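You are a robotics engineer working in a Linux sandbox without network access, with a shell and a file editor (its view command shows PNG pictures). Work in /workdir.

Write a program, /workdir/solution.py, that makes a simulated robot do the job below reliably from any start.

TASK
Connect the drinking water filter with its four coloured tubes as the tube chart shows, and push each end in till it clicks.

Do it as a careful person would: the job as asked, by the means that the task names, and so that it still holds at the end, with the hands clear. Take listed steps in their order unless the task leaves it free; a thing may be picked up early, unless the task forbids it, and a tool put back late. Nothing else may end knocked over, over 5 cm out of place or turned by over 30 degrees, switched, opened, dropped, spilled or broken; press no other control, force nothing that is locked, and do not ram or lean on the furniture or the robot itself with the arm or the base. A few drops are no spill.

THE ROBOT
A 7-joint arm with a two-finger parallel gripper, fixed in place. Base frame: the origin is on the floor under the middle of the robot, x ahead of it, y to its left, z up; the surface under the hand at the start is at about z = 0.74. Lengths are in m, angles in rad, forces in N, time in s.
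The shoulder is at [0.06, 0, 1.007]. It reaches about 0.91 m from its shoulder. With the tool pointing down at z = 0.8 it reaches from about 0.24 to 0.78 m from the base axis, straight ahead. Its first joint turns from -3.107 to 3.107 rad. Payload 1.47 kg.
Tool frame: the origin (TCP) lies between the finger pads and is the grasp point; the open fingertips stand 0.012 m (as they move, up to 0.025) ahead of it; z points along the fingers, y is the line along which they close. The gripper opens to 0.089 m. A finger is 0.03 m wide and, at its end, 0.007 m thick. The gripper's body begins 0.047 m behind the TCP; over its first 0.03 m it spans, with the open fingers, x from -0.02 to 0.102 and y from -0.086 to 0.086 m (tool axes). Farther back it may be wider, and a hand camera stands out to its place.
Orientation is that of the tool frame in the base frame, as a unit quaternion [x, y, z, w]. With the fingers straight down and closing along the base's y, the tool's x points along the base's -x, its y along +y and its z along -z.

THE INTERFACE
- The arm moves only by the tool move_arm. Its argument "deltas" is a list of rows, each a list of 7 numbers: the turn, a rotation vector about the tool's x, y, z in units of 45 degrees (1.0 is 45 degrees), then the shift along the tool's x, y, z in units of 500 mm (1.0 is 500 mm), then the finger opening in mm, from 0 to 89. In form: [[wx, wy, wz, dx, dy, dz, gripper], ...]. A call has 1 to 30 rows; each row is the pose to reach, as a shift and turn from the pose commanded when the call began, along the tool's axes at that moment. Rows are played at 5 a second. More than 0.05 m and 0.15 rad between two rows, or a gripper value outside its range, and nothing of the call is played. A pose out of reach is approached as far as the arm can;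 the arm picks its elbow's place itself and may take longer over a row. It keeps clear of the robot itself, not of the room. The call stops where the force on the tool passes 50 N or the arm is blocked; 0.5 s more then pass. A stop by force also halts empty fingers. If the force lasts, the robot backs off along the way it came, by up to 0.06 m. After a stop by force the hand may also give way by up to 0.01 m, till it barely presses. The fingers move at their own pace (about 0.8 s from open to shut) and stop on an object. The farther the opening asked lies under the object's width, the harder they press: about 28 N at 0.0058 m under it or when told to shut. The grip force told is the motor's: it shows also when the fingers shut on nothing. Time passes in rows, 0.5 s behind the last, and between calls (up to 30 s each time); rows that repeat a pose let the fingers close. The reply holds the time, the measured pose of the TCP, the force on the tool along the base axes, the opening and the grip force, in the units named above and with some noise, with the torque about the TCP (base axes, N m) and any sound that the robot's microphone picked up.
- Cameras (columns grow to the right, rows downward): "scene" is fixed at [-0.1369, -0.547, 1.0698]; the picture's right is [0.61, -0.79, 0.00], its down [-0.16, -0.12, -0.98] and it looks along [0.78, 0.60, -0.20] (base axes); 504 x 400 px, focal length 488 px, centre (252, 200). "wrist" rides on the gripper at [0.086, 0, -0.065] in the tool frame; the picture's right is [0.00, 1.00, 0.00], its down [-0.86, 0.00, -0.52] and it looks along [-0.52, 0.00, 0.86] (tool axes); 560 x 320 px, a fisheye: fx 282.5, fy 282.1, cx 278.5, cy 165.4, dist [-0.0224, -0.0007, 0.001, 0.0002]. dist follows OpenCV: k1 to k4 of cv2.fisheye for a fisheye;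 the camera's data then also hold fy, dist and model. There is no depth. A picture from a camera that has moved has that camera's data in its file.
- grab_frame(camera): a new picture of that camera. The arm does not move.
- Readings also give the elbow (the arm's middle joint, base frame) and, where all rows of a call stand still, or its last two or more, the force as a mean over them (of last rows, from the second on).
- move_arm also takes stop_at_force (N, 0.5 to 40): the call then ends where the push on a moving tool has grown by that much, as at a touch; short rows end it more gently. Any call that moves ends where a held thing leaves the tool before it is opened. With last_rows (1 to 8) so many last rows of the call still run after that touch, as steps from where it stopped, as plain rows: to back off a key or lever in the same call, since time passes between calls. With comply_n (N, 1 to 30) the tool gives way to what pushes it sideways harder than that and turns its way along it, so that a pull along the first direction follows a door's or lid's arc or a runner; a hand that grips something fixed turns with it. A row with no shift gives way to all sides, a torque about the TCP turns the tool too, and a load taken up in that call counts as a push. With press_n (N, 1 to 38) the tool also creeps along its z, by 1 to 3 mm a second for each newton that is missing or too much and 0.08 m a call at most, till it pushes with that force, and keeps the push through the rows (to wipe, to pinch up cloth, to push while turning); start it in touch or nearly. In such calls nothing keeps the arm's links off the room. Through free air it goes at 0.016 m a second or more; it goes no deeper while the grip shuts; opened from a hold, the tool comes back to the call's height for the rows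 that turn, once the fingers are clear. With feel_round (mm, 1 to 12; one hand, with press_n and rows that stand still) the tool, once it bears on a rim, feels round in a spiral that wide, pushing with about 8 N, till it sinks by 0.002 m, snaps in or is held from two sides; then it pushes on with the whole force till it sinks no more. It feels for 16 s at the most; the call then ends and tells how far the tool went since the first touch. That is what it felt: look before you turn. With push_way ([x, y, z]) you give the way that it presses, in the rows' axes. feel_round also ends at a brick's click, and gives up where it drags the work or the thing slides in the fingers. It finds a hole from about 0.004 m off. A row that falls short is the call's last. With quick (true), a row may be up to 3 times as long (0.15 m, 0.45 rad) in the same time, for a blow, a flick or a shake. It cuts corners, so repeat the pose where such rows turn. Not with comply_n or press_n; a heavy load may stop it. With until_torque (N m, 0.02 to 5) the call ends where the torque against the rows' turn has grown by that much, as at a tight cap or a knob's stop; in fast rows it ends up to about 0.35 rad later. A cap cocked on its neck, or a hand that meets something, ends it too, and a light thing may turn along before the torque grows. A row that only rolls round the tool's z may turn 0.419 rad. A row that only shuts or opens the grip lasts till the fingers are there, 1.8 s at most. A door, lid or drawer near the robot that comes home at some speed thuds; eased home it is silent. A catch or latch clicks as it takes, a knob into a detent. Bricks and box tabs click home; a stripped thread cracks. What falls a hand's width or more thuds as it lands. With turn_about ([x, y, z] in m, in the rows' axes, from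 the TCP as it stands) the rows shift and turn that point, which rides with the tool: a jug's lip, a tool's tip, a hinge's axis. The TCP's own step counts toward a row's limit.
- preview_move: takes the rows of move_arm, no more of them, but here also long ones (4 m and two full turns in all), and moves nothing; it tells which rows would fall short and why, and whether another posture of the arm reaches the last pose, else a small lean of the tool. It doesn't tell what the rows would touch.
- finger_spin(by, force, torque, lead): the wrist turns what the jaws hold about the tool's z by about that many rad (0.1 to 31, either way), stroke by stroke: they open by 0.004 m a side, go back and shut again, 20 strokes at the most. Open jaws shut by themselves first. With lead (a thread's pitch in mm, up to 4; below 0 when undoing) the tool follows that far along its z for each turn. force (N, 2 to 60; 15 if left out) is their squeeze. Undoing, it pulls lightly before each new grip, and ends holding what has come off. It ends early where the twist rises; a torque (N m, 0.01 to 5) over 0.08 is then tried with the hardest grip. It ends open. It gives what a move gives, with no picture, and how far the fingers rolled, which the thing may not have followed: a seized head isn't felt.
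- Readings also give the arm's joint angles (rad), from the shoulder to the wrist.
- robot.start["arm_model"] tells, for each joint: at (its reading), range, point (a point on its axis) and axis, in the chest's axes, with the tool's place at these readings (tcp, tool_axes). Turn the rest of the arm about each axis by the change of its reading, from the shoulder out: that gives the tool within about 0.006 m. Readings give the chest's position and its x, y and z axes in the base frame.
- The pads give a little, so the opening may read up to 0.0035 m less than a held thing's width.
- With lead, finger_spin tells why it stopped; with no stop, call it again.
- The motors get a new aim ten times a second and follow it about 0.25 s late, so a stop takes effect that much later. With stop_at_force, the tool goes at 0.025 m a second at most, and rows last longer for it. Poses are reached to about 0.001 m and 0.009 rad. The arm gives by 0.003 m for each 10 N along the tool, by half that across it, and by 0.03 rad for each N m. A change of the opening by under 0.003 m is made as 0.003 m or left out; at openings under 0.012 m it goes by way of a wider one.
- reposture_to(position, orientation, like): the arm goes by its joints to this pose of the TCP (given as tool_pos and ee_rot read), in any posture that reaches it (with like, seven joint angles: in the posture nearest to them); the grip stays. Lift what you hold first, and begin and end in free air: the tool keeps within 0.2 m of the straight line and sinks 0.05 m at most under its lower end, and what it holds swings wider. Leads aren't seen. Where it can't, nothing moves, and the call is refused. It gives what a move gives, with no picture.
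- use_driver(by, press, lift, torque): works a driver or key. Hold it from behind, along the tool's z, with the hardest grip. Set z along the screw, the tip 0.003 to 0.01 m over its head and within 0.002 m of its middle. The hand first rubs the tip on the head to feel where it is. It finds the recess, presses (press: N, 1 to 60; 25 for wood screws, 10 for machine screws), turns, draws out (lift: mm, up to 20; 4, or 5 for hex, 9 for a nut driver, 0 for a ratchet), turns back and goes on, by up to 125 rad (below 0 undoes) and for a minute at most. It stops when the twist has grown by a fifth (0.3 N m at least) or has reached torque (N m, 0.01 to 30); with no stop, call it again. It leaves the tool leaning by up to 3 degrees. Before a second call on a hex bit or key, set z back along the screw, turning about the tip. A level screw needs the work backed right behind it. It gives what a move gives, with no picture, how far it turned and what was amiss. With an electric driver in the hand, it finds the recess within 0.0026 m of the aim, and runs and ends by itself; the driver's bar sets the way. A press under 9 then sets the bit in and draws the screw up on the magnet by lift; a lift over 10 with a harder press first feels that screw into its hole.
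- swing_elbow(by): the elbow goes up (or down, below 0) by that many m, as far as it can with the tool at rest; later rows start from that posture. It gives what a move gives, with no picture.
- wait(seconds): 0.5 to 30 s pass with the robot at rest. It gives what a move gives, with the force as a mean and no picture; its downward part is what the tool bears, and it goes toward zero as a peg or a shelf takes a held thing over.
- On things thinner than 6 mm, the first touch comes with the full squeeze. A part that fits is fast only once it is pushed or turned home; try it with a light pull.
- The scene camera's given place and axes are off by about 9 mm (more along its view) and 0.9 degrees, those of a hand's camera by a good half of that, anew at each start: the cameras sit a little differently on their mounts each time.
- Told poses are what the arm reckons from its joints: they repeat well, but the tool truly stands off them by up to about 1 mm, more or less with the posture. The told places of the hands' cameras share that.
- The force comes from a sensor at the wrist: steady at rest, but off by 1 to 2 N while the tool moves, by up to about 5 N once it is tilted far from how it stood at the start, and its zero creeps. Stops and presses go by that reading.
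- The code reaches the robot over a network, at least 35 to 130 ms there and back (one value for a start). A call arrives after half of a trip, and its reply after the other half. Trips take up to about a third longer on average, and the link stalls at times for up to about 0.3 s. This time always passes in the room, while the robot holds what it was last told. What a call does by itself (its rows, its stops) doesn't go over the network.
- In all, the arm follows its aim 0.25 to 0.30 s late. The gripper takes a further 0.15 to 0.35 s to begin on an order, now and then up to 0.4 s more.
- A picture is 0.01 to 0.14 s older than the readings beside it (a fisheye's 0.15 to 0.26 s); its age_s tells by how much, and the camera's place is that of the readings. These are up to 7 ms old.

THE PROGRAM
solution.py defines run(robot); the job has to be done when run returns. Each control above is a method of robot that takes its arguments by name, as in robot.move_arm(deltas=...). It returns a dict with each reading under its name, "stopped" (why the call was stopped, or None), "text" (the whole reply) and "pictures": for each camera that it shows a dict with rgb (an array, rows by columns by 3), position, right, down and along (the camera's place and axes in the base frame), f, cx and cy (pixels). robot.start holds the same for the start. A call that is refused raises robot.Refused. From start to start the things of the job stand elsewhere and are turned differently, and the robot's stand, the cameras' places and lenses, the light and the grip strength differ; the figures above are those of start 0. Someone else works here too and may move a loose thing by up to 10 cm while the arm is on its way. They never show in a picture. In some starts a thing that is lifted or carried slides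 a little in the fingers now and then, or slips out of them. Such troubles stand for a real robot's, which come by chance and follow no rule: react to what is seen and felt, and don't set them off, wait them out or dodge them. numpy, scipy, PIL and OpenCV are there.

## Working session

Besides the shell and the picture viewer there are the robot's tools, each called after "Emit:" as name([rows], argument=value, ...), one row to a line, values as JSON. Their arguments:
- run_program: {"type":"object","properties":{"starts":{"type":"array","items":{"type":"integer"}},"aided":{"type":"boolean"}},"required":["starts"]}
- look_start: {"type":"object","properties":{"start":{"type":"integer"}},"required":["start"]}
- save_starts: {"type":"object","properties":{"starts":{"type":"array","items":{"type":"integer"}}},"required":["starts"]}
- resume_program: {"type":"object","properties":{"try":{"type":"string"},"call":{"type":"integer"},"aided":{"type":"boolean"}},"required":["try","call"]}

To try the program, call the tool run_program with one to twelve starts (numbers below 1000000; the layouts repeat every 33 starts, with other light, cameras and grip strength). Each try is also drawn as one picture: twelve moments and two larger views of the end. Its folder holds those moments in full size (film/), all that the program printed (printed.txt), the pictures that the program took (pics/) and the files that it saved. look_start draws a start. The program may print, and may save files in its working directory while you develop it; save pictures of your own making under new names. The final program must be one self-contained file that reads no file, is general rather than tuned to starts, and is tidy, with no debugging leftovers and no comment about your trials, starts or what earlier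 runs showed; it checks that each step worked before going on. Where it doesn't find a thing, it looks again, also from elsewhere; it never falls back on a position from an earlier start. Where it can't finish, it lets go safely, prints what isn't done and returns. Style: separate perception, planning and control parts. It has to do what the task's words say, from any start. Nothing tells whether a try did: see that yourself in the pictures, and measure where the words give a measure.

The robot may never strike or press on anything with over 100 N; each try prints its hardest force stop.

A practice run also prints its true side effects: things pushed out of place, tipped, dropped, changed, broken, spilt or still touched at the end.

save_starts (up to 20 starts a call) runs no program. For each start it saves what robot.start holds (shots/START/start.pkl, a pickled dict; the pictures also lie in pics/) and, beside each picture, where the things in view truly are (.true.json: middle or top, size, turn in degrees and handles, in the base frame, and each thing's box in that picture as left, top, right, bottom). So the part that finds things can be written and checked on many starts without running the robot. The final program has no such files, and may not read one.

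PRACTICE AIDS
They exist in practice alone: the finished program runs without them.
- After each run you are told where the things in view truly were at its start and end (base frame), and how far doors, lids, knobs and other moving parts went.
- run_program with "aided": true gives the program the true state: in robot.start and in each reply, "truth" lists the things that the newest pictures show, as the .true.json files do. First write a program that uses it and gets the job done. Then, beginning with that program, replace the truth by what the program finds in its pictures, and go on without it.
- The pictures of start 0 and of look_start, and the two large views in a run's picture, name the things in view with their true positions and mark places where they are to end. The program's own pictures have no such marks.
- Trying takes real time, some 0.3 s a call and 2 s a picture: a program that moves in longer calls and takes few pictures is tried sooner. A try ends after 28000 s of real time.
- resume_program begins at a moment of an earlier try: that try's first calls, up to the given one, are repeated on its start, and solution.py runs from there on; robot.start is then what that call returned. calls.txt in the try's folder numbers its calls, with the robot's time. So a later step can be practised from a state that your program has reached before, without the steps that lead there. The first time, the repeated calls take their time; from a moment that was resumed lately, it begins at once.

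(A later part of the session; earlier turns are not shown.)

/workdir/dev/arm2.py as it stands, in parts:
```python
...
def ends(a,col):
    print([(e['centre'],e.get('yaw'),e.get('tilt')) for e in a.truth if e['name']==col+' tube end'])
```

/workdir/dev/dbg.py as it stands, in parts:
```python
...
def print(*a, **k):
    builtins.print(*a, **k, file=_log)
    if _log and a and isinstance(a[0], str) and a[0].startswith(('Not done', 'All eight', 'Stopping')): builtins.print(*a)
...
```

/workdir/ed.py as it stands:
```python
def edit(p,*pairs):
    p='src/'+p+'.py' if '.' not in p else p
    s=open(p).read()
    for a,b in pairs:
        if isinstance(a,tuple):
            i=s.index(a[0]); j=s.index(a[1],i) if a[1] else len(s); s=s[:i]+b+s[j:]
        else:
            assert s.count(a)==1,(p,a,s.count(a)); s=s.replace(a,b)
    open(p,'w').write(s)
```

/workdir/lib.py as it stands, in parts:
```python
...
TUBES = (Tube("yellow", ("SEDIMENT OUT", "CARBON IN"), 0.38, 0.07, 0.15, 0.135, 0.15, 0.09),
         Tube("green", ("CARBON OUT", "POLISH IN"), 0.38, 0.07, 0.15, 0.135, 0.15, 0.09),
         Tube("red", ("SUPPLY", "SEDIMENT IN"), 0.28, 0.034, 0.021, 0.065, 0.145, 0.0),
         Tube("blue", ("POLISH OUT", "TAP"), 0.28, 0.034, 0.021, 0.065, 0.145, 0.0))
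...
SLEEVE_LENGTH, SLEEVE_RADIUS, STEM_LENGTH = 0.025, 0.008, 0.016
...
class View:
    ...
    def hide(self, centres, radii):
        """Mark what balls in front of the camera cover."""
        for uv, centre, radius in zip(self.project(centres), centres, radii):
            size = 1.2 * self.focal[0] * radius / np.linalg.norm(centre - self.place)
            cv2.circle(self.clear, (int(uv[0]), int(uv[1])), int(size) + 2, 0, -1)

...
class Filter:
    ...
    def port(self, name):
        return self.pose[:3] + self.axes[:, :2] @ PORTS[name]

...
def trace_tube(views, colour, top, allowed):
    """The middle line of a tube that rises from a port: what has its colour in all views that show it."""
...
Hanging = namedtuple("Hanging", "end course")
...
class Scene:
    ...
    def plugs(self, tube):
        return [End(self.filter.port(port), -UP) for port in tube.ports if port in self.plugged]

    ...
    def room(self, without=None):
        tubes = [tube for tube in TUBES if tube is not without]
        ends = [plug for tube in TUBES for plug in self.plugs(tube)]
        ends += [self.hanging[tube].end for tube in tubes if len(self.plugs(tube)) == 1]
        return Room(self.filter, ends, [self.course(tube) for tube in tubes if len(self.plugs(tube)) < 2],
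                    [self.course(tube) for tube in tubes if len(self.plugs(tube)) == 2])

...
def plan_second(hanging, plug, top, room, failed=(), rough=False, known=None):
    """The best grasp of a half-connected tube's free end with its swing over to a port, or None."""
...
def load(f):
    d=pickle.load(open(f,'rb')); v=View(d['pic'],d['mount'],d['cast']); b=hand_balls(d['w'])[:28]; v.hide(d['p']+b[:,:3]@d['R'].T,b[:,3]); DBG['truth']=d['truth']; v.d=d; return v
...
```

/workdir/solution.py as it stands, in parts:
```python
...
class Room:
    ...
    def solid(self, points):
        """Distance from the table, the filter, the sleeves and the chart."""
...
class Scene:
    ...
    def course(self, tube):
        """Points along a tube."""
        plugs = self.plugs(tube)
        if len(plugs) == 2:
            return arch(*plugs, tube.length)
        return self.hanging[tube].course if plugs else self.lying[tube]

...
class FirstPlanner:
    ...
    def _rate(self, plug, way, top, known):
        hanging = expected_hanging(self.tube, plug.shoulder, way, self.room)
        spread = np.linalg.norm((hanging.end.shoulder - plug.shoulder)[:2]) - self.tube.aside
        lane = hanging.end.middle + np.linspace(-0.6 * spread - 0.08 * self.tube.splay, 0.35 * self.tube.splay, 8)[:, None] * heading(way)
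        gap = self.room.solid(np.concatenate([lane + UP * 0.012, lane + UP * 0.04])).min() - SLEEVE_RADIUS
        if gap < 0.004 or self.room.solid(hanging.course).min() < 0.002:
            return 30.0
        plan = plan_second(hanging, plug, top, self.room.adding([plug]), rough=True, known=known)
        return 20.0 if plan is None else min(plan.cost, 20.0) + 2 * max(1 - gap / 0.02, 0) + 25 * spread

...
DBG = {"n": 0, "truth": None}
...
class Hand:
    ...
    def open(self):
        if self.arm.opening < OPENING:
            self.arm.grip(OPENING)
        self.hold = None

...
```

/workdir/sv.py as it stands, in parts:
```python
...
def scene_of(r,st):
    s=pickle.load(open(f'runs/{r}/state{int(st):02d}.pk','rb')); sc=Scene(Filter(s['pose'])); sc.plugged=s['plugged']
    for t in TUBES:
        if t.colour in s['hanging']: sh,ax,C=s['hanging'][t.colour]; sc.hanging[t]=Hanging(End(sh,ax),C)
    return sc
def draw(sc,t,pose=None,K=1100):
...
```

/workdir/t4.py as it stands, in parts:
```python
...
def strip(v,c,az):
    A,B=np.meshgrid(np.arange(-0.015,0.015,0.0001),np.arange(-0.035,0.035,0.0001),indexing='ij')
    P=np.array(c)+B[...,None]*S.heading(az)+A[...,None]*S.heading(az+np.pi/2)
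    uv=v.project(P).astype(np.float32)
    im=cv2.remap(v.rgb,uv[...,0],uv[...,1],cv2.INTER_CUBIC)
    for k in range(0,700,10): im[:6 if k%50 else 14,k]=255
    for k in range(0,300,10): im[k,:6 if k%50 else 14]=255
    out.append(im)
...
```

```bash
cd /workdir && sed -n 260,530p src/l_job.py; cat dev/dbg.py; cat build.sh
```

```text
        yield from known
        last = known[0][:2] if known else self.arm.aim.position[:2]
        for x, y in sorted(SCAN, key=lambda place: np.linalg.norm(place - last)):
            pose = viewpoint([x, y, TABLE_Z], 0.36, azimuth_of((x, y)), 0.1).in_reach()
            room = self.scene.room()
            yield from likely_places([self.eyes.look_from(pose, room)], tube.colour, room, self.scene.free)[:2]

    def locate(self, tube, places, views=()):
        """A tube's loose ends, from as many views of some places as it takes."""
        plugs, views = self.scene.plugs(tube), list(views)
        for place in places:
            for _ in range(2):
                room = self.scene.room()
                poses = plan_views(place, self.arm.aim, room, 0.85 if plugs else 0.35, [unit(view.place - place) for view in views])
                views = views[-4:] + [self.eyes.look_from(pose, room, plugs) for pose in poses]
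                ends = find_ends(views, tube.colour, self.scene.free)[:2 - len(plugs)] if poses else []
                for end in ends: dbg_end(end, tube.colour, "found%d" % len(end.views))  #DBG
                if poses:
                    self.scene.note(views[-2:])
                if not ends or ends[0].match > 0.75 and min(np.linalg.norm(view.place - ends[0].middle) for view in ends[0].views) < 0.3:
                    break
                place = ends[0].middle
            if ends:
                levels = [room.floor(end.middle) + LYING_HEIGHT for end in ends]
                return [fit_end(end.views, end, tube.colour, level) if lies_flat(end, level) else end for end, level in zip(ends, levels)]
        return []

    def trace(self, tube):
        """See how a half-connected tube runs, and where its free end is."""
        (plug,), room, (end, course) = self.scene.plugs(tube), self.scene.room(), self.scene.hanging[tube]
        target = (plug.shoulder + course.mean(0)) / 2
        views = [self.eyes.look_from(pose, room, [plug]) for pose in loop_views(target, self.arm.aim, room)]
        course = trace_tube(views, tube.colour, plug.shoulder, self.scene.free)
        print(" traced", len(views), len(course))  #DBG
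        if len(course) < 30:
            raise Trouble("it is not where it was plugged in")
        places = [end.middle for end in find_ends(views, tube.colour, self.scene.free)[:1]] + [course[course[:, 2].argmin()], end.middle]
        self.scene.hanging[tube] = Hanging(End(places[0] - UP * SLEEVE_LENGTH / 2, -UP), course)
        ends = self.locate(tube, places, views)
        if not ends:
            raise Trouble("its free end was not found")
        self.scene.hanging[tube] = Hanging(ends[0], course[np.linalg.norm(course - ends[0].middle, axis=1) > 0.02])
        return self.scene.hanging[tube]

    def take(self, tube, grasp, room):
        """Grip an end, after a last look at it from close by."""
        self.failed.append(grasp.pose)
        above = grasp.pose.shifted(grasp.approach * APPROACH)
        view = self.eyes.look_from(above, room, self.scene.plugs(tube))
        if self.arm.pose.distance(above) > 0.02:
            raise Trouble("the hand does not get to it")
        end, level = grasp.end, room.floor(grasp.end.middle) + LYING_HEIGHT
        end = fit_end([view], end, tube.colour, level) if lies_flat(end, level) else fit_end(end.views + [view], end, tube.colour)
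        dbg_end(end, tube.colour, "take")  #DBG
        if overlap(end, patch_of(view, end, tube.colour)) < 0.5 or np.linalg.norm(end.middle - grasp.end.middle) > 0.008:
            raise Trouble("the end is not where it was")
        self.hand.close_on(end, grasp.hold.on(end, grasp.side, grasp.pose.angles[0]), grasp.approach, SLEEVE_WIDTHS)

    def take_piece(self, grasp, room):
        """Grip a tube somewhere between its ends."""
        self.failed.append(grasp.pose)
        if not self.arm.travel(grasp.pose.shifted(grasp.approach * APPROACH), room):
            raise Trouble("it is out of reach")
        self.hand.close_on(grasp.end, grasp.pose.shifted(-UP * 0.0015), grasp.approach, TUBE_WIDTHS)

    def dbg_held(self, tube, view=None):  #DBG
        view = view or self.eyes.look()  #DBG
        dbg_end(self.hand.end(), tube.colour, "held")  #DBG

    def lift(self, tube, pitch, room):
        hold, end = self.hand.hold, self.hand.end()
        course = np.concatenate([self.scene.lying[tube], [end.shoulder - end.axis * tube.length / 2]])
        drag = drag_path(self.arm.aim, course, room)
        print(" drag", len(drag))  #DBG
        start = drag[-1] if drag else self.arm.aim
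        over = hold.end(start).middle - (0.0 if drag else 0.06) * end.axis
        over[2] = CARRY_Z
        path = drag + lift_path(hold, start, over, pitch)
        self.scene.lying[tube] = np.zeros((0, 3))
        self.hand.carry(path + path[-1:] * 2, careful=True)

    def move_tube(self, tube, ends, room, planner):
        """Lay a tube down in front of the filter, where it is easy to take."""
        grasp = plan_move(ends, self.scene.lying[tube], room, planner, self.failed)
        piece = None if grasp and grasp.cost < 4 else plan_piece(self.scene.lying[tube], room.adding(ends), self.failed)
        print(" move", [g and (round(g.cost, 1), round(np.degrees(g.hold.lean)), np.degrees(g.pose.angles).round(), g.pose.position.round(3)) for g in (grasp, piece)])  #DBG
        if piece and (grasp is None or piece.cost + 2 < grasp.cost):
            ways, lead = (-1, 1), azimuth_of(piece.end.middle - self.scene.lying[tube].mean(0)) - piece.pose.angles[0]
            self.take_piece(piece, room)
        elif grasp:
            ways, lead = (trailing_side(grasp, ends, self.scene.lying[tube]),), 0.0
            self.take(tube, grasp, room)
        else:
            raise Trouble("no part of it can be taken")
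        self.lift(tube, 0.0, room)
        self.lay_down(tube, room, ways, lead)

    def lay_down(self, tube, room, ways, lead):
        """Draw a hanging tube along the table and let it go; the hand moves `lead` off its own azimuth."""
        hold = self.hand.hold
        first, last = plan_lay_down(self.arm.aim, room, ways)
        angles = [wrap(azimuth_of(last - first) - lead), np.pi / 2 - hold.lean]
        print(" lay", first, last)  #DBG
        above = Pose.holding(hold.shoulder, [*first[:2], CARRY_Z], [angles[0], 0.0])
        low, down = (Pose.holding(hold.shoulder, last + UP * height, angles) for height in (0.02, 0.0015))
        self.hand.carry(carry_path(hold, self.arm.aim, above, self.scene.filter))
        self.hand.carry([pose.in_reach() for pose in above.towards(low, 0.025)])
        self.arm.go(down, step=0.005, stop_at_force=4)
        self.hand.open()
        self.hand.trail = []
        self.arm.go(self.arm.aim.shifted(UP * 0.06))
        self.scene.places[tube] = [last - (0.02 + 0.1 * abs(np.sin(lead))) * unit(last - first)]

    def plug_first(self, tube):
        for moves in range(3):
            ends = self.locate(tube, self.places_to_look(tube))
            if ends:
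                self.scene.places[tube] = [np.mean([end.middle for end in ends], axis=0)]
            room = self.scene.room(without=tube)
            planner = FirstPlanner(tube, room)
            plan = plan_first(ends, self.scene.lying[tube], room, planner, self.failed)
            if plan: print(" plan %.1f %.1f lean %.0f" % (plan[0], plan[1].cost, np.degrees(plan[1].hold.lean)), np.degrees(plan[1].pose.angles).round(), plan[2])  #DBG
            if plan and plan[0] < 9 + 10 * moves:
                break
            self.move_tube(tube, ends, room, planner)
        else:
            raise Trouble("no end lies well enough to be taken")
        _, grasp, side = plan
        self.take(tube, grasp, room)
        self.lift(tube, HOVER_PITCH, room)
        view = self.eyes.look()
        self.dbg_held(tube, view)  #DBG
        side = hanging_side(view, tube, self.hand.end(), self.arm.pose.angles[0], room) or side
        _, port, azimuth = planner.best(self.hand.hold, side)
        print(" first", port, round(np.degrees(azimuth)), side)  #DBG
        hold = self.hand.hold
        landing = landing_pose(tube, hold, self.scene.filter.port(port), azimuth, side)
        hover = Pose.holding(hold.shoulder, hold.end(landing).shoulder + UP * 0.09, [azimuth, HOVER_PITCH]).in_reach()
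        self.hand.carry(carry_path(hold, self.arm.aim, hover, self.scene.filter) + [hover] * 3)
        top = self.aim_at(port, tube)
        self.scene.hanging[tube] = expected_hanging(tube, top, hanging_azimuth(tube, azimuth, side), room)
        self.hand.carry(self.arm.aim.towards(landing_pose(tube, hold, top, azimuth, side).in_reach(), 0.012))
        self.insert(tube, port, top, azimuth)

    def rearrange(self, tube, hanging, port):
        """Bring a half-connected tube's free end to where it is easier to take."""
        room, plug = self.scene.room(without=tube), End(self.scene.filter.port(port), -UP)
        later = functools.partial(FirstPlanner(tube, room).second_cost, port)
        way = azimuth_of((hanging.course.mean(0) if tube.splay else hanging.end.middle) - plug.shoulder)
        goal = expected_hanging(tube, plug.shoulder, way, room, splayed=hanging.end.axis[2] < -0.45)
        shift = goal.end.shoulder - hanging.end.shoulder
        grasp = plan_leg(hanging, room, self.failed) if tube.splay and later(way) < 12 and np.linalg.norm(shift[:2]) > 0.03 else None
        print(" rearrange way %.0f later %.1f" % (np.degrees(way), later(way)), shift.round(3), grasp and (round(grasp.cost, 1), grasp.end is hanging.end, np.degrees(grasp.pose.angles).round()))  #DBG
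        if grasp:
            self.lift_over(tube, grasp, shift)
            self.scene.hanging[tube] = goal
        elif azimuths := plan_swivel(hanging, plug, way, later, room):
            print(" swivel", np.degrees(azimuths))  #DBG
            self.swivel(tube, plug.shoulder, *azimuths)
        else:
            raise Trouble("its free end cannot be reached")

    def lift_over(self, tube, grasp, shift):
        """Lift a free end over whatever holds it, and let it go just over another place."""
        if grasp.end is self.scene.hanging[tube].end:
            self.take(tube, grasp, self.scene.room())
        else:
            self.take_piece(grasp, self.scene.room())
        start = self.arm.aim
        poses = [start.shifted(offset).in_reach() for offset in (UP * 0.075, shift * [1, 1, 0] + UP * 0.075, shift + UP * 0.008)]
        self.hand.carry(through(start, *poses) + poses[-1:], careful=True)
        self.hand.draw_back()

    def swivel(self, tube, top, before, after):
        """Turn a plugged end in its port."""
        poses = [EASY_HOLD.upright(top + UP * 0.003, azimuth) for azimuth in np.linspace(before, after, 2 + int(abs(after - before) / 0.06))]
        if not self.arm.travel(poses[0].backed(APPROACH), self.scene.room()):
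            raise Trouble("the hand does not get to its plug")
        self.hand.close_on(End(top, -UP), poses[0], -poses[0].frame[:, 2], SLEEVE_WIDTHS)
        self.arm.play(poses + poses[-1:] * 3, until_torque=0.4)
        swing, (end, course) = turn(UP * (self.arm.pose.angles[0] - before)), self.scene.hanging[tube]
        self.scene.hanging[tube] = Hanging(end.moved(lambda point: top + swing @ (point - top)), top + (course - top) @ swing.T)
        self.hand.draw_back()

    def plug_second(self, tube):
        (plug,), (first, port) = self.scene.plugs(tube), sorted(tube.ports, key=lambda port: port not in self.scene.plugged)
        top = self.scene.filter.port(port)
        for changes in range(3):
            hanging = self.trace(tube)
            swing = plan_second(hanging, plug, top, self.scene.room(without=tube), self.failed)
            print(" cost", swing and (round(swing.cost, 1), round(swing.grasp.cost, 1)))  #DBG
            dbg_state(self)  #DBG
            if swing and swing.cost < 8 + 5 * changes:
                break
            self.rearrange(tube, hanging, first)
        else:
            raise Trouble("its free end does not hang well enough to be taken")
        print(" second %s %.1f %.1f lean %.0f" % (port, swing.cost, swing.grasp.cost, np.degrees(swing.grasp.hold.lean)), np.degrees(swing.grasp.pose.angles).round(), "round %.0f to %.0f" % (np.degrees(swing.around), np.degrees(swing.azimuth)))  #DBG
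        self.take(tube, swing.grasp, self.scene.room())
        path = through(self.arm.aim, *swing_path(self.hand.hold, self.arm.aim, plug, top, swing))
        self.hand.carry(path + path[-1:] * 3, careful=True)
        self.insert(tube, port, self.aim_at(port, tube), swing.azimuth)

    def aim_at(self, port, tube):
        """The top of a port, from a look close over it."""
        view = self.eyes.look()
        self.dbg_held(tube, view)  #DBG
        fitted, rings = refit_filter([view], self.scene.filter, (0.008, 0.003))
        pixel = find_ring(view, fitted.port(port), 0.003)
        print(" aim", rings, ((fitted.pose - self.scene.filter.pose) * 1000).round(1), pixel is not None and ((view.on_level(pixel, fitted.pose[2]) - self.scene.filter.port(port)) * 1000).round(1))  #DBG
        if pixel is None and rings < 2:
            raise Trouble("its port is not where it was")
        if rings >= 3:
            self.scene.move_filter(fitted)
        return fitted.port(port) if pixel is None else view.on_level(pixel, fitted.pose[2])

    def insert(self, tube, port, top, azimuth):
        self.hand.insert(top, azimuth)
        self.confirm(tube, port, top)
        self.failed.clear()

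    def press_again(self, tube, port):
        top, room, hold = self.scene.filter.port(port), self.scene.room(without=tube), EASY_HOLD
        azimuth = AZIMUTHS[np.argmin(insertion_costs(hold, top, room) + self.scene.crowding(tube, top))]
        if not self.arm.travel(hold.upright(top + UP * 0.008, azimuth).backed(0.06), self.scene.room()):
            raise Trouble(f"the hand does not get to {port}")
        self.arm.clicks = 0
        self.hand.seat(top, azimuth, hold.lean)
        self.confirm(tube, port, top)

    def confirm(self, tube, port, top):
        """Draw back from a port and make sure that the end sits in it."""
        self.hand.draw_back()
        height = plug_height(self.eyes.look(), tube.colour, top)
        print(" PLUGGED", tube.colour, port, self.arm.clicks, height)  #DBG
        dbg_end(End(top, -UP), tube.colour, "plug")  #DBG
        self.scene.record(port, 0.0 if self.arm.clicks else height)
        if port not in self.scene.plugged - self.scene.proud:
            self.scene.places[tube] = [top - UP * 0.05]
            raise Trouble(f"it has not clicked home in {port}")

    def inspect(self):
        """Look at the plugs from both ends of the filter, and take back those that are not home."""
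        for side in (1, -1) if self.arm.aim.position[1] > self.scene.filter.pose[1] else (-1, 1):
            views = [self.eyes.look_from(pose, self.scene.room()) for pose in inspection_views(self.scene.room(), side)]
            heights = {port: standing_height(views, tube.colour, self.scene.filter.port(port))
                       for tube in TUBES for port in self.scene.plugged.intersection(tube.ports) if PORTS[port][1] * side > 0}
            seen = {port: height for port, height in heights.items() if height is not None}
            print(" inspect", {port: round(height * 1000, 1) for port, height in seen.items()})  #DBG
            usual = np.clip(np.median([*seen.values(), 0.001]), 0.0, 0.003)
            for port, height in seen.items():
                self.scene.record(port, height - usual)


def run(robot):
    job = Job(robot)
    try:
        job.run()
    except Cap: return print('Stopping: cap', job.undone())  #DBG
    except (Trouble, robot.Refused) as trouble:
        print(f"Stopping: {trouble}.")
        job.hand.put_back()
    job.park()
    print("Not done: " + ", ".join(job.undone()) if job.undone() else "All eight ends are home.")
import pickle, sys
np.set_printoptions(suppress=True, precision=4, linewidth=200)
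CAP = 230
class Cap(Exception): pass
DBG = {"n": 0, "truth": None}
import builtins, os
_log = None if sys.argv[0].endswith('.py') and os.path.exists('mklib.sh') or sys.argv[0] in ('-', '-c') and os.path.exists('mklib.sh') else open('log.txt', 'w', buffering=1)
def print(*a, **k):
    builtins.print(*a, **k, file=_log)
    if _log and a and isinstance(a[0], str) and a[0].startswith(('Not done', 'All eight', 'Stopping')): builtins.print(*a)
def dbg_move(s, goal):
    r = s.reply
    if r['t'] > CAP: raise Cap()
    extra = [l for l in r['text'].split('\n') if l.split(':')[0] not in ('t','mean force','tool_pos','ee_rot','contact_force','ft_torque','gripper_width','grip_force','joint angles','elbow','chest position','chest axes',"joints allow a turn about the tool's z of")]
    print('   t=%.1f' % r['t'], s.pose.position.round(4), np.degrees(s.pose.angles).round().astype(int), 'err', ((s.pose.position - goal.position) * 1000).round(1), 'F', r['contact_force'], 'T', r['ft_torque'], 'w', r['gripper_width'], 'q', np.round(r['joint angles'], 1), 'el %.2f' % r['elbow'][2], *extra)
def dbg_state(job):
    DBG['states'] = DBG.get('states', 0) + 1
    sc = job.scene
    print(' STATE', DBG['states'], 'call', DBG.get('calls'))
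    pickle.dump(dict(mount=job.eyes.mount, cast=job.eyes.cast, pose=sc.filter.pose, plugged=sc.plugged, places={t.colour: p for t, p in sc.places.items()}, hanging={t.colour: (e.shoulder, e.axis, c) for t, (e, c) in sc.hanging.items()}, az=job.arm.aim.angles[0]), open('state%02d.pk' % DBG['states'], 'wb'))
def dbg_pic(arm, reply, mount, cast, name=None, cam='wrist'):
    f = sys._getframe(2)
    while f.f_code.co_name in ('look_from', '<listcomp>'): f = f.f_back
    name = name or f.f_code.co_name
    print('   pic', DBG['n'] + 1, name, *[l for l in reply['text'].split('\n') if 'heard' in l]); DBG['n'] += 1; DBG['truth'] = reply.get('truth')
    pickle.dump({'pic': dict(reply['pictures'][cam]), 'p': arm.pose.position, 'R': arm.pose.frame, 'truth': reply.get('truth'), 'w': arm.width, 'mount': mount, 'cast': cast}, open('%03d_%s_%s.pkl' % (DBG['n'], name, cam), 'wb'))
def dbg_end(e, col, tag=''):
    T = [t for t in DBG['truth'] or [] if t['name'] == col + ' tube end']
    c = e.shoulder - 0.0054 * e.axis
    s = ''
    if T:
        t = min(T, key=lambda t: np.linalg.norm(t['centre'] - c)); s = 'err %s true yaw %s tilt %s' % (np.round((c - t['centre']) * 1000, 1), t.get('yaw'), t.get('tilt'))
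    print(' END', tag, col, 'm%.2f' % e.match, e.shoulder.round(4), 'az+90 %.0f' % np.degrees(wrap(np.arctan2(e.axis[1], e.axis[0]) + np.pi / 2)), 'tilt %.1f' % np.degrees(np.arccos(-e.axis[2])), s)
#!/bin/sh
# build.sh [extra.py] : development build
cat src/[a-k]_*.py dev/dbg.py src/l_job.py $1 > solution.py
```

```bash
cd /workdir && cat sv.py && cat cl.py && ls runs/022_start22 | head -60 && cat mklib.sh
```

```text
import sys,glob,pickle
from lib import *
def scene_of(r,st):
    s=pickle.load(open(f'runs/{r}/state{int(st):02d}.pk','rb')); sc=Scene(Filter(s['pose'])); sc.plugged=s['plugged']
    for t in TUBES:
        if t.colour in s['hanging']: sh,ax,C=s['hanging'][t.colour]; sc.hanging[t]=Hanging(End(sh,ax),C)
    return sc
def draw(sc,t,pose=None,K=1100):
    (e,C),plug=sc.hanging[t],sc.plugs(t)[0]; out=heading(azimuth_of(C.mean(0)-plug.shoulder)); lat=np.cross(UP,out); ims=[]
    for a,b,o in ((out,UP,(70,200)),(out,lat,(70,140))):
        im=np.full((290,280,3),255,np.uint8); f=lambda P:np.c_[o[0]+(np.atleast_2d(P)-plug.shoulder)@a*K,o[1]-(np.atleast_2d(P)-plug.shoulder)@b*K].astype(int)
        if b is UP: cv2.line(im,(0,o[1]+int(.0763*K)),(280,o[1]+int(.0763*K)),(0,0,0))
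        else:
            cv2.polylines(im,[f(sc.filter.to_base([[x*.112,y*.215,0] for x,y in((1,1),(1,-1),(-1,-1),(-1,1))])).astype(np.int32)],True,(0,0,0))
            for p in PORTS: cv2.circle(im,tuple(map(int,f(sc.filter.port(p))[0])),int(.0105*K),(0,0,0))
        if pose:
            B=hand_balls(OPENING)
            for p,r in zip(f(pose.at(B[:,:3])),B[:,3]): cv2.circle(im,tuple(map(int,p)),int(r*K),(200,200,200))
        for p in f(C): cv2.circle(im,tuple(map(int,p)),1,(255,0,255),-1)
        for q in (e,plug):
            u=f([q.shoulder+q.axis*.016,q.shoulder,q.shoulder-.025*q.axis]); cv2.line(im,tuple(map(int,u[0])),tuple(map(int,u[1])),(0,0,255),2); cv2.line(im,tuple(map(int,u[1])),tuple(map(int,u[2])),(0,150,0),6)
        ims.append(im)
    return np.vstack(ims)
if __name__=='__main__':
    ims=[]
    for a in sys.argv[1:]:
        r,st,col=a.split(','); sc=scene_of(r,st); t=next(t for t in TUBES if t.colour[0]==col[0]); port=next(p for p in t.ports if p not in sc.plugged)
        p=plan_second(sc.hanging[t],sc.plugs(t)[0],sc.filter.port(port),sc.room(without=t))
        print(a,p and '%.1f g%.1f lean %.0f %s'%(p.cost,p.grasp.cost,np.degrees(p.grasp.hold.lean),np.degrees(p.grasp.pose.angles).round()))
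        ims.append(draw(sc,t,p and p.grasp.pose))
    cv2.imwrite('viz/a.png',np.hstack(ims))
import sys,glob,pickle
from lib import *
# cl.py scale (run state colour pic pic ...)... : cloud over pictures
k=float(sys.argv[1]); rows=[]
for a in sys.argv[2:]:
    r,st,col,*ns=a.split(','); s=pickle.load(open(f'runs/{r}/state{int(st):02d}.pk','rb')); sh,ax,C=s['hanging'][col]; row=[]
    for n in ns:
        v=load(glob.glob(f'runs/{r}/{int(n):03d}_*.pkl')[0]); im=cv2.resize(v.rgb[...,::-1],None,fx=k,fy=k,interpolation=cv2.INTER_CUBIC)
        for p in ((v.project(C)+0.5)*k).astype(int): cv2.circle(im,tuple(map(int,p)),0,(255,0,255),-1)
        a,b=((v.project(np.array([sh,sh-0.025*ax]))+0.5)*k).astype(int); cv2.line(im,tuple(map(int,a)),tuple(map(int,b)),(255,255,0),1); row.append(im)
    rows.append(np.hstack(row))
cv2.imwrite('viz/a.png',np.vstack(rows))
001_overviews_wrist.pkl
002_survey_wrist.pkl
003_survey_wrist.pkl
004_survey_wrist.pkl
005_survey_wrist.pkl
006_survey_wrist.pkl
007_locate_wrist.pkl
008_locate_wrist.pkl
009_take_wrist.pkl
010_locate_wrist.pkl
011_locate_wrist.pkl
012_take_wrist.pkl
013_plug_first_wrist.pkl
014_aim_at_wrist.pkl
015_confirm_wrist.pkl
016_trace_wrist.pkl
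017_trace_wrist.pkl
018_trace_wrist.pkl
019_locate_wrist.pkl
020_locate_wrist.pkl
021_trace_wrist.pkl
calls.txt
film
film.png
log.txt
pics
printed.txt
solution.py
state01.pk
state02.pk
state03.pk
cat src/a_head.py src/b_view.py src/c_filter.py src/d_colour.py src/e_ends.py src/g_geom.py src/h_room.py src/i_plan.py dev/dbg.py > lib.py
cat >> lib.py <<'F'
def load(f):
    d=pickle.load(open(f,'rb')); v=View(d['pic'],d['mount'],d['cast']); b=hand_balls(d['w'])[:28]; v.hide(d['p']+b[:,:3]@d['R'].T,b[:,3]); DBG['truth']=d['truth']; v.d=d; return v
def near(p,d): return lambda q:(np.linalg.norm(q-p,axis=1)<d)&(q[:,2]>0.742)
def overlay(views,ends,col,out='viz/a.png',half=40,k=4):
    rows=[]
    for e in ends:
        row=[]
        for v in views:
            c=v.project(e.middle).astype(int); uv=(np.mgrid[0:2*half*k,0:2*half*k].transpose(2,1,0)+0.5)/k-0.5-half+c
            im=cv2.remap(v.rgb[...,::-1].copy(),*uv.astype(np.float32).transpose(2,0,1),cv2.INTER_CUBIC); im=(255*(im/255.)**0.7).astype(np.uint8)
            sh=cv2.remap(v.share(col),*uv.astype(np.float32).transpose(2,0,1),cv2.INTER_LINEAR)
            m=draw_end(e,v.place,v.ray(uv.reshape(-1,2)),1e-5)[0].reshape(uv.shape[:2])
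            for mm,cc in((sh,(255,0,255)),(m,(255,255,0))): cv2.drawContours(im,cv2.findContours((mm>0.5).astype(np.uint8),cv2.RETR_LIST,cv2.CHAIN_APPROX_NONE)[0],-1,cc,1)
            row.append(im)
        rows.append(np.hstack(row))
    cv2.imwrite(out,np.vstack(rows))
F
```

```bash
cd /workdir && sed -i 's/^CAP = .*/CAP = 1300/' dev/dbg.py && sh mklib.sh && python cl.py 1.0 022_start22,3,yellow,16,17,18 022_start28,3,yellow,16,17,18 2>&1 | tail -3; ls runs/022_start28 | grep -n trace; ls runs/022_start28/*.pk
```

```text
13:013_trace_wrist.pkl
14:014_trace_wrist.pkl
15:015_trace_wrist.pkl
20:020_trace_wrist.pkl
21:021_trace_wrist.pkl
22:022_trace_wrist.pkl
runs/022_start28/state01.pk
runs/022_start28/state02.pk
runs/022_start28/state03.pk
runs/022_start28/state04.pk
```

```bash
cd /workdir && python cl.py 0.9 022_start22,3,yellow,16,17,18 022_start28,3,yellow,13,14,15 2>&1 | tail -3
```

```text
(no output)
```

View /workdir/viz/a.png

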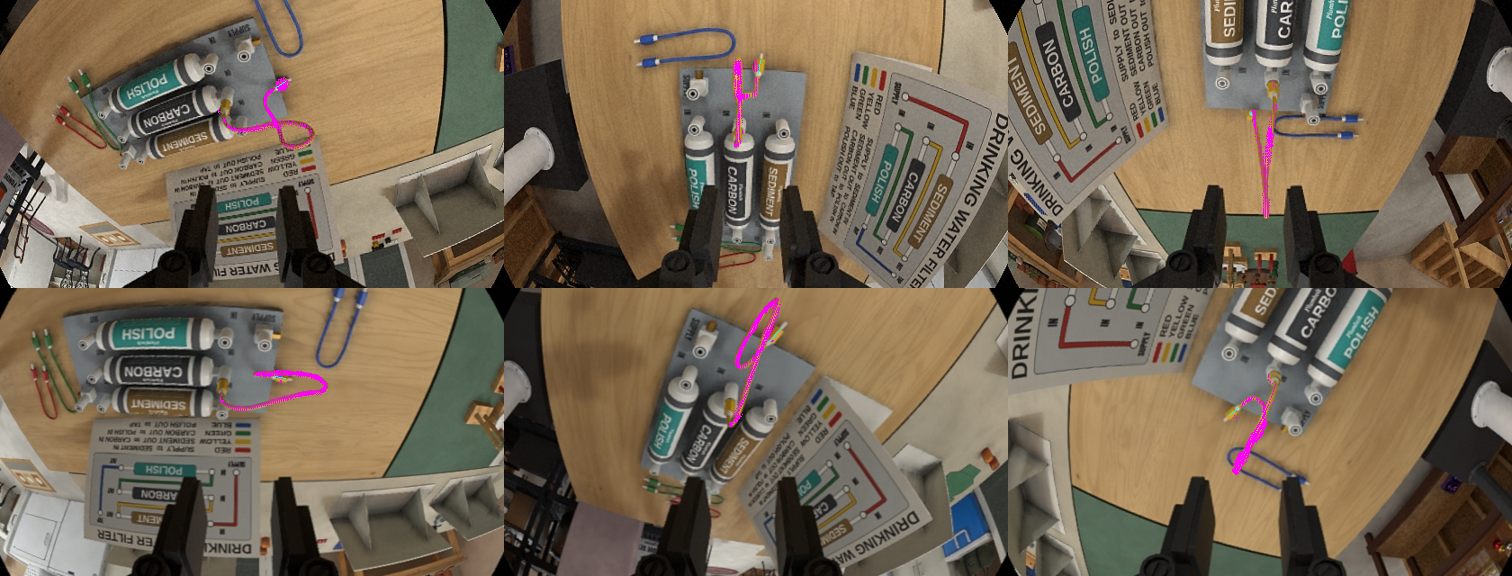

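```bash
cd /workdir && cat > t23.py <<'E'
from sv import *
ims=[]
for r,st,far,close in (('022_start22',3,(16,17,18),(19,20)),('022_start28',3,(13,14,15),(16,17,18,19)),('022_start28',4,(20,21,22),(23,24))):
    L=lambda ns:[load(f) for n in ns for f in glob.glob(f'runs/{r}/{n:03d}_*.pkl')]
    F,C=L(far),L(close); print(r,[glob.glob(f'runs/{r}/{n:03d}_*.pkl') for n in close])
    sc=scene_of(r,st); t=TUBES[0]; plug=sc.plugs(t)[0]
    for v in F+C: v.hide([plug.middle],[SLEEVE_RADIUS]) if False else v.hide(np.array([plug.middle]),[SLEEVE_RADIUS])
    e=sc.hanging[t].end; port=next(p for p in t.ports if p not in sc.plugged)
    for vs in (F,F+C):
        c=trace_tube(vs,'yellow',plug.shoulder,sc.free); sc.hanging[t]=Hanging(e,c[np.linalg.norm(c-e.middle,axis=1)>0.02])
        p=plan_second(sc.hanging[t],plug,sc.filter.port(port),sc.room(without=t))
        print(len(c),p and '%.1f g%.1f lean %.0f %s'%(p.cost,p.grasp.cost,np.degrees(p.grasp.hold.lean),np.degrees(p.grasp.pose.angles).round()))
        ims.append(draw(sc,t,p and p.grasp.pose,K=1000))
cv2.imwrite('viz/a.png',np.hstack(ims))
E
python t23.py
```

```text
022_start22 [['runs/022_start22/019_locate_wrist.pkl'], ['runs/022_start22/020_locate_wrist.pkl']]
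1182 12.2 g11.0 lean 60 [ 74. -11.   8.]
637 5.5 g4.2 lean 52 [67. -4. 15.]
022_start28 [['runs/022_start28/016_locate_wrist.pkl'], ['runs/022_start28/017_locate_wrist.pkl'], ['runs/022_start28/018_locate_wrist.pkl'], ['runs/022_start28/019_locate_wrist.pkl']]
1272 14.8 g13.5 lean 52 [ 75.  18. -10.]
345 13.3 g11.9 lean 52 [ 75.  18. -10.]
022_start28 [['runs/022_start28/023_locate_wrist.pkl'], ['runs/022_start28/024_locate_wrist.pkl']]
1180 9.7 g8.4 lean 39 [ 79.  27. -10.]
467 8.2 g7.0 lean 45 [ 78.  21. -10.]
```

View /workdir/viz/a.png

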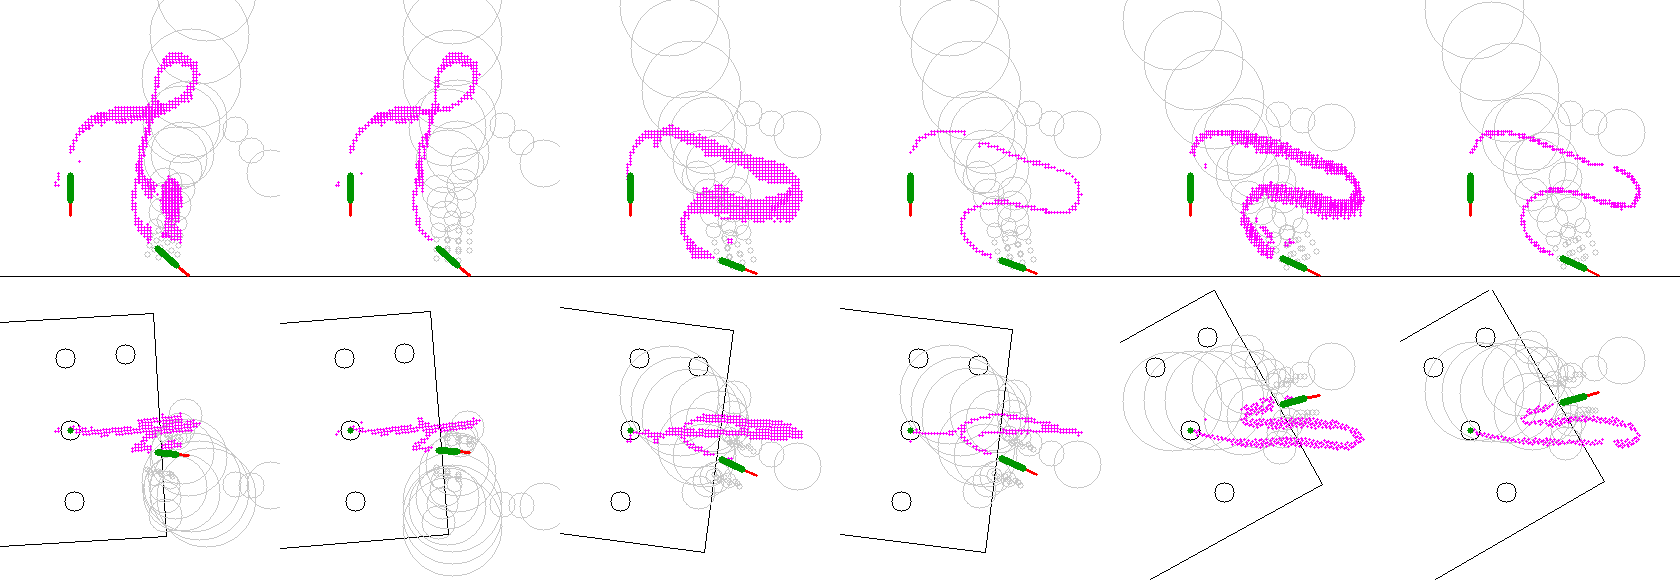

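```bash
cd /workdir && python - <<'E'
from ed import edit
edit('l_job',("""        self.scene.hanging[tube] = Hanging(ends[0], course[np.linalg.norm(course - ends[0].middle, axis=1) > 0.02])
""","""        course = trace_tube(views + [view for view in ends[0].views if view not in views], tube.colour, plug.shoulder, self.scene.free)
        print(" retraced", len(course))  #DBG
        self.scene.hanging[tube] = Hanging(ends[0], course[np.linalg.norm(course - ends[0].middle, axis=1) > 0.02])
"""))
edit('i_plan',("self.room.solid(hanging.course).min() < 0.002:","self.room.solid(hanging.course[hanging.course[:, 2] > plug.shoulder[2] + 0.06]).min() < 0.002:"))
E
cat > final.sh <<'E'
#!/bin/sh
# final.sh : the build without development aids
python - <<'F'
import glob,re
text=''
for f in sorted(glob.glob('src/[a-l]_*.py')):
    text+=''.join(l for l in open(f) if '#DBG' not in l)+'\n\n'
text=re.sub(r'\n{4,}','\n\n\n',text)
text=re.sub(r'\n\n\n(    )',r'\n\n\1',text).strip()+'\n'
open('solution.py','w').write(text)
F
python -m pyflakes solution.py 2>/dev/null; python -c "import ast;ast.parse(open('solution.py').read())"; wc solution.py
E
sh mklib.sh; cat mock.py | head -80
```

```text
import os,sys,json,pickle,io,contextlib,time,numpy as np
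from scipy.spatial.transform import Rotation as Ro
import solution as S, kin
from solution import *
class Refused(Exception): pass
class Bot:
    Refused=Refused
    def __init__(s,n,log):
        s.st=pickle.load(open(f'shots/{n}/start.pkl','rb')); s.q=np.array(s.st['joint angles']); s.t=0; s.w=0.088; s.log=log; s.calls=0; s.pics=0
        x,R,_,_=kin.fk(s.q); s.cmd=(x,R); s.start=s.reply(''); s.job=None
    def reply(s,text,stopped=None):
        x,R,_,P=kin.fk(s.q)
        return dict(t=s.t,tool_pos=x,ee_rot=Ro.from_matrix(R).as_quat(),contact_force=[0,0,0],ft_torque=[0,0,0],gripper_width=s.w,grip_force=0,stopped=stopped,text=text,elbow=P[3],**{'joint angles':s.q.copy()})
    def step(s,x,R):
        q=s.q
        for i in range(6):
            p,F,J,_=kin.fk(q); e=np.r_[x-p,cv2.Rodrigues(R@F.T)[0].ravel()]
            if np.abs(e).max()<2e-4: break
            W=np.ones(7)
            for k in range(3):
                dq=(W[:,None]*J.T)@np.linalg.solve(J@(W[:,None]*J.T)+1e-5*np.eye(6),e)*(0.5 if i==0 else 1)
                bad=(q+dq<kin.LIM[:,0])|(q+dq>kin.LIM[:,1])
                if not (bad&(W>0)).any(): break
                W[bad]=0
            q=np.clip(q+dq,kin.LIM[:,0],kin.LIM[:,1])
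        s.q=q; p,F,J,P=kin.fk(q)
        return np.linalg.norm(x-p)<0.003 and np.linalg.norm(cv2.Rodrigues(R@F.T)[0])<0.04,P
    def move_arm(s,deltas,stop_at_force=None,**o):
        x0,R0=s.cmd; s.calls+=1; s.t+=0.7; px,pR=x0,R0; poses=[]; text=''
        for r in deltas:
            x=x0+R0@np.array(r[3:6])*0.5; R=R0@turn(np.array(r[:3])*np.pi/4)
            d=np.linalg.norm(x-px); assert d<0.0501 and np.linalg.norm(cv2.Rodrigues(R@pR.T)[0])<0.151,('row too long',d)
            s.t+=max(0.2,d/0.025 if stop_at_force else 0); ok,P=s.step(x,R); px,pR=x,R; poses.append(Pose(x,hand_angles(R)))
            s.log.posture(s.q,P)
            if not ok:
                text='out of reach'; s.log.note('OOR q %s'%s.q.round(1)); px,pR=kin.fk(s.q)[:2]; break
        s.cmd=(px,pR); s.w=(0.006 if 'piece' in where(9) else 0.0167 if s.w>0.02 else s.w) if r[6]==0 else r[6]/1000; s.log.path(poses)
        return s.reply(text)
    def wait(s,seconds): s.t+=seconds; return s.reply('')
    def reposture_to(s,position,orientation,like):
        q0=s.q; s.q=np.array(like); x,R=np.array(position),Ro.from_quat(orientation).as_matrix(); p,F,_,_=kin.fk(s.q)
        for k in np.linspace(0.1,1,10): s.step(p+(x-p)*k,turn(cv2.Rodrigues(R@F.T)[0].ravel()*k)@F)
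        s.cmd=(x,R); s.t+=1+np.abs(s.q-q0).max()/0.8; s.calls+=1; s.log.reps+=1
        return s.reply('')
def where(k=2):
    f=sys._getframe(1); n=[]
    while f:
        if f.f_code.co_filename.endswith('solution.py') and f.f_code.co_name not in('play','go','feel','follow','carry','look_from','<listcomp>','run','connect','connect_all','grip'): n.append(f.f_code.co_name)
        f=f.f_back
    return '/'.join(n[::-1][:k])
class Log:
    def __init__(s): s.notes={}; s.reps=0; s.job=None; s.tube=''
    def note(s,t,key=None,val=0):
        k=(s.tube,where(),key or t[:3])
        if k not in s.notes or val>s.notes[k][0]: s.notes[k]=(val,t)
    def posture(s,q,P):
        m=np.minimum(q-kin.LIM[:,0],kin.LIM[:,1]-q)
        if m.min()<0.02: s.note('limit q%d'%(m.argmin()+1))
        if P[3][2]<1.0: s.note('elbow %.2f'%P[3][2],val=-P[3][2])
    def path(s,poses):
        j=s.job
        if not j or not j.scene: return
        w=where(); own=next((t for t in TUBES if t.colour==s.tube),None)
        room=j.scene.room(without=own if j.arm.opening==0 or 'insert' in w else None); so,sf=room.gaps(poses)
        if so[:,PADS:].min()<0.002 or so.min()<-0.003 and 'take' not in w: s.note('solid %.0f'%(so.min()*1000),val=-so.min())
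        if sf.min()<-0.002 and 'first/take' not in w and 'move_tube' not in w and 'first/lift' not in w: s.note('soft %.0f ball %d'%(sf.min()*1000,sf.min(0).argmin()),'soft',val=-sf.min())
def trial(n,seed=0,verbose=False):
    rng=np.random.default_rng(seed*100+n); log=Log(); bot=Bot(n,log); T={}
    for c in('scene','wrist'):
        for t in json.load(open(f'shots/{n}/pics/000_{c}.true.json'))['things']: T[(t['name'],tuple(t['centre']))]=t
    T=list(T.values()); f=[t for t in T if 'filter' in t['name']]
    if not f: return
    F=Filter([*f[0]['centre'][:2],0.8163,np.radians(f[0]['yaw']+90)])
    ends={t.colour:[End(np.r_[e['centre'][:2],0.7474]+heading(np.radians(e['yaw']-90))*0.0054,heading(np.radians(e['yaw']-90))) for e in T if e['name']==t.colour+' tube end'] for t in TUBES}
    job=Job(bot); log.job=job
    class V: 
        def __init__(s): s.place=job.arm.pose.at(CAMERA_AT)
        def hide(s,*a): pass
    def look(self): bot.pics+=1; return V()
    Eyes.look=look; S.search_filter=lambda v:F; S.calibrate=lambda v,r:(np.zeros(6),F); S.white_balance=lambda v,f:1
```

```bash
cd /workdir && sh build.sh && timeout 500 python mock.py s 16 22 2>&1 | tail -12
```

```text
16 0.59 -0.05 t 617 d8 y CI172 5/1 | g PI90 2/1 | r S150 3/2 | b PO-165 2/1 {} ['limit q7', 'limit q7']
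22 0.61 -0.05 t 673 d8 ym CI-53 4/1 | g PI-98 5/3 | r S158 4/2 | b PO-165 2/1 {} ['limit q7']
```

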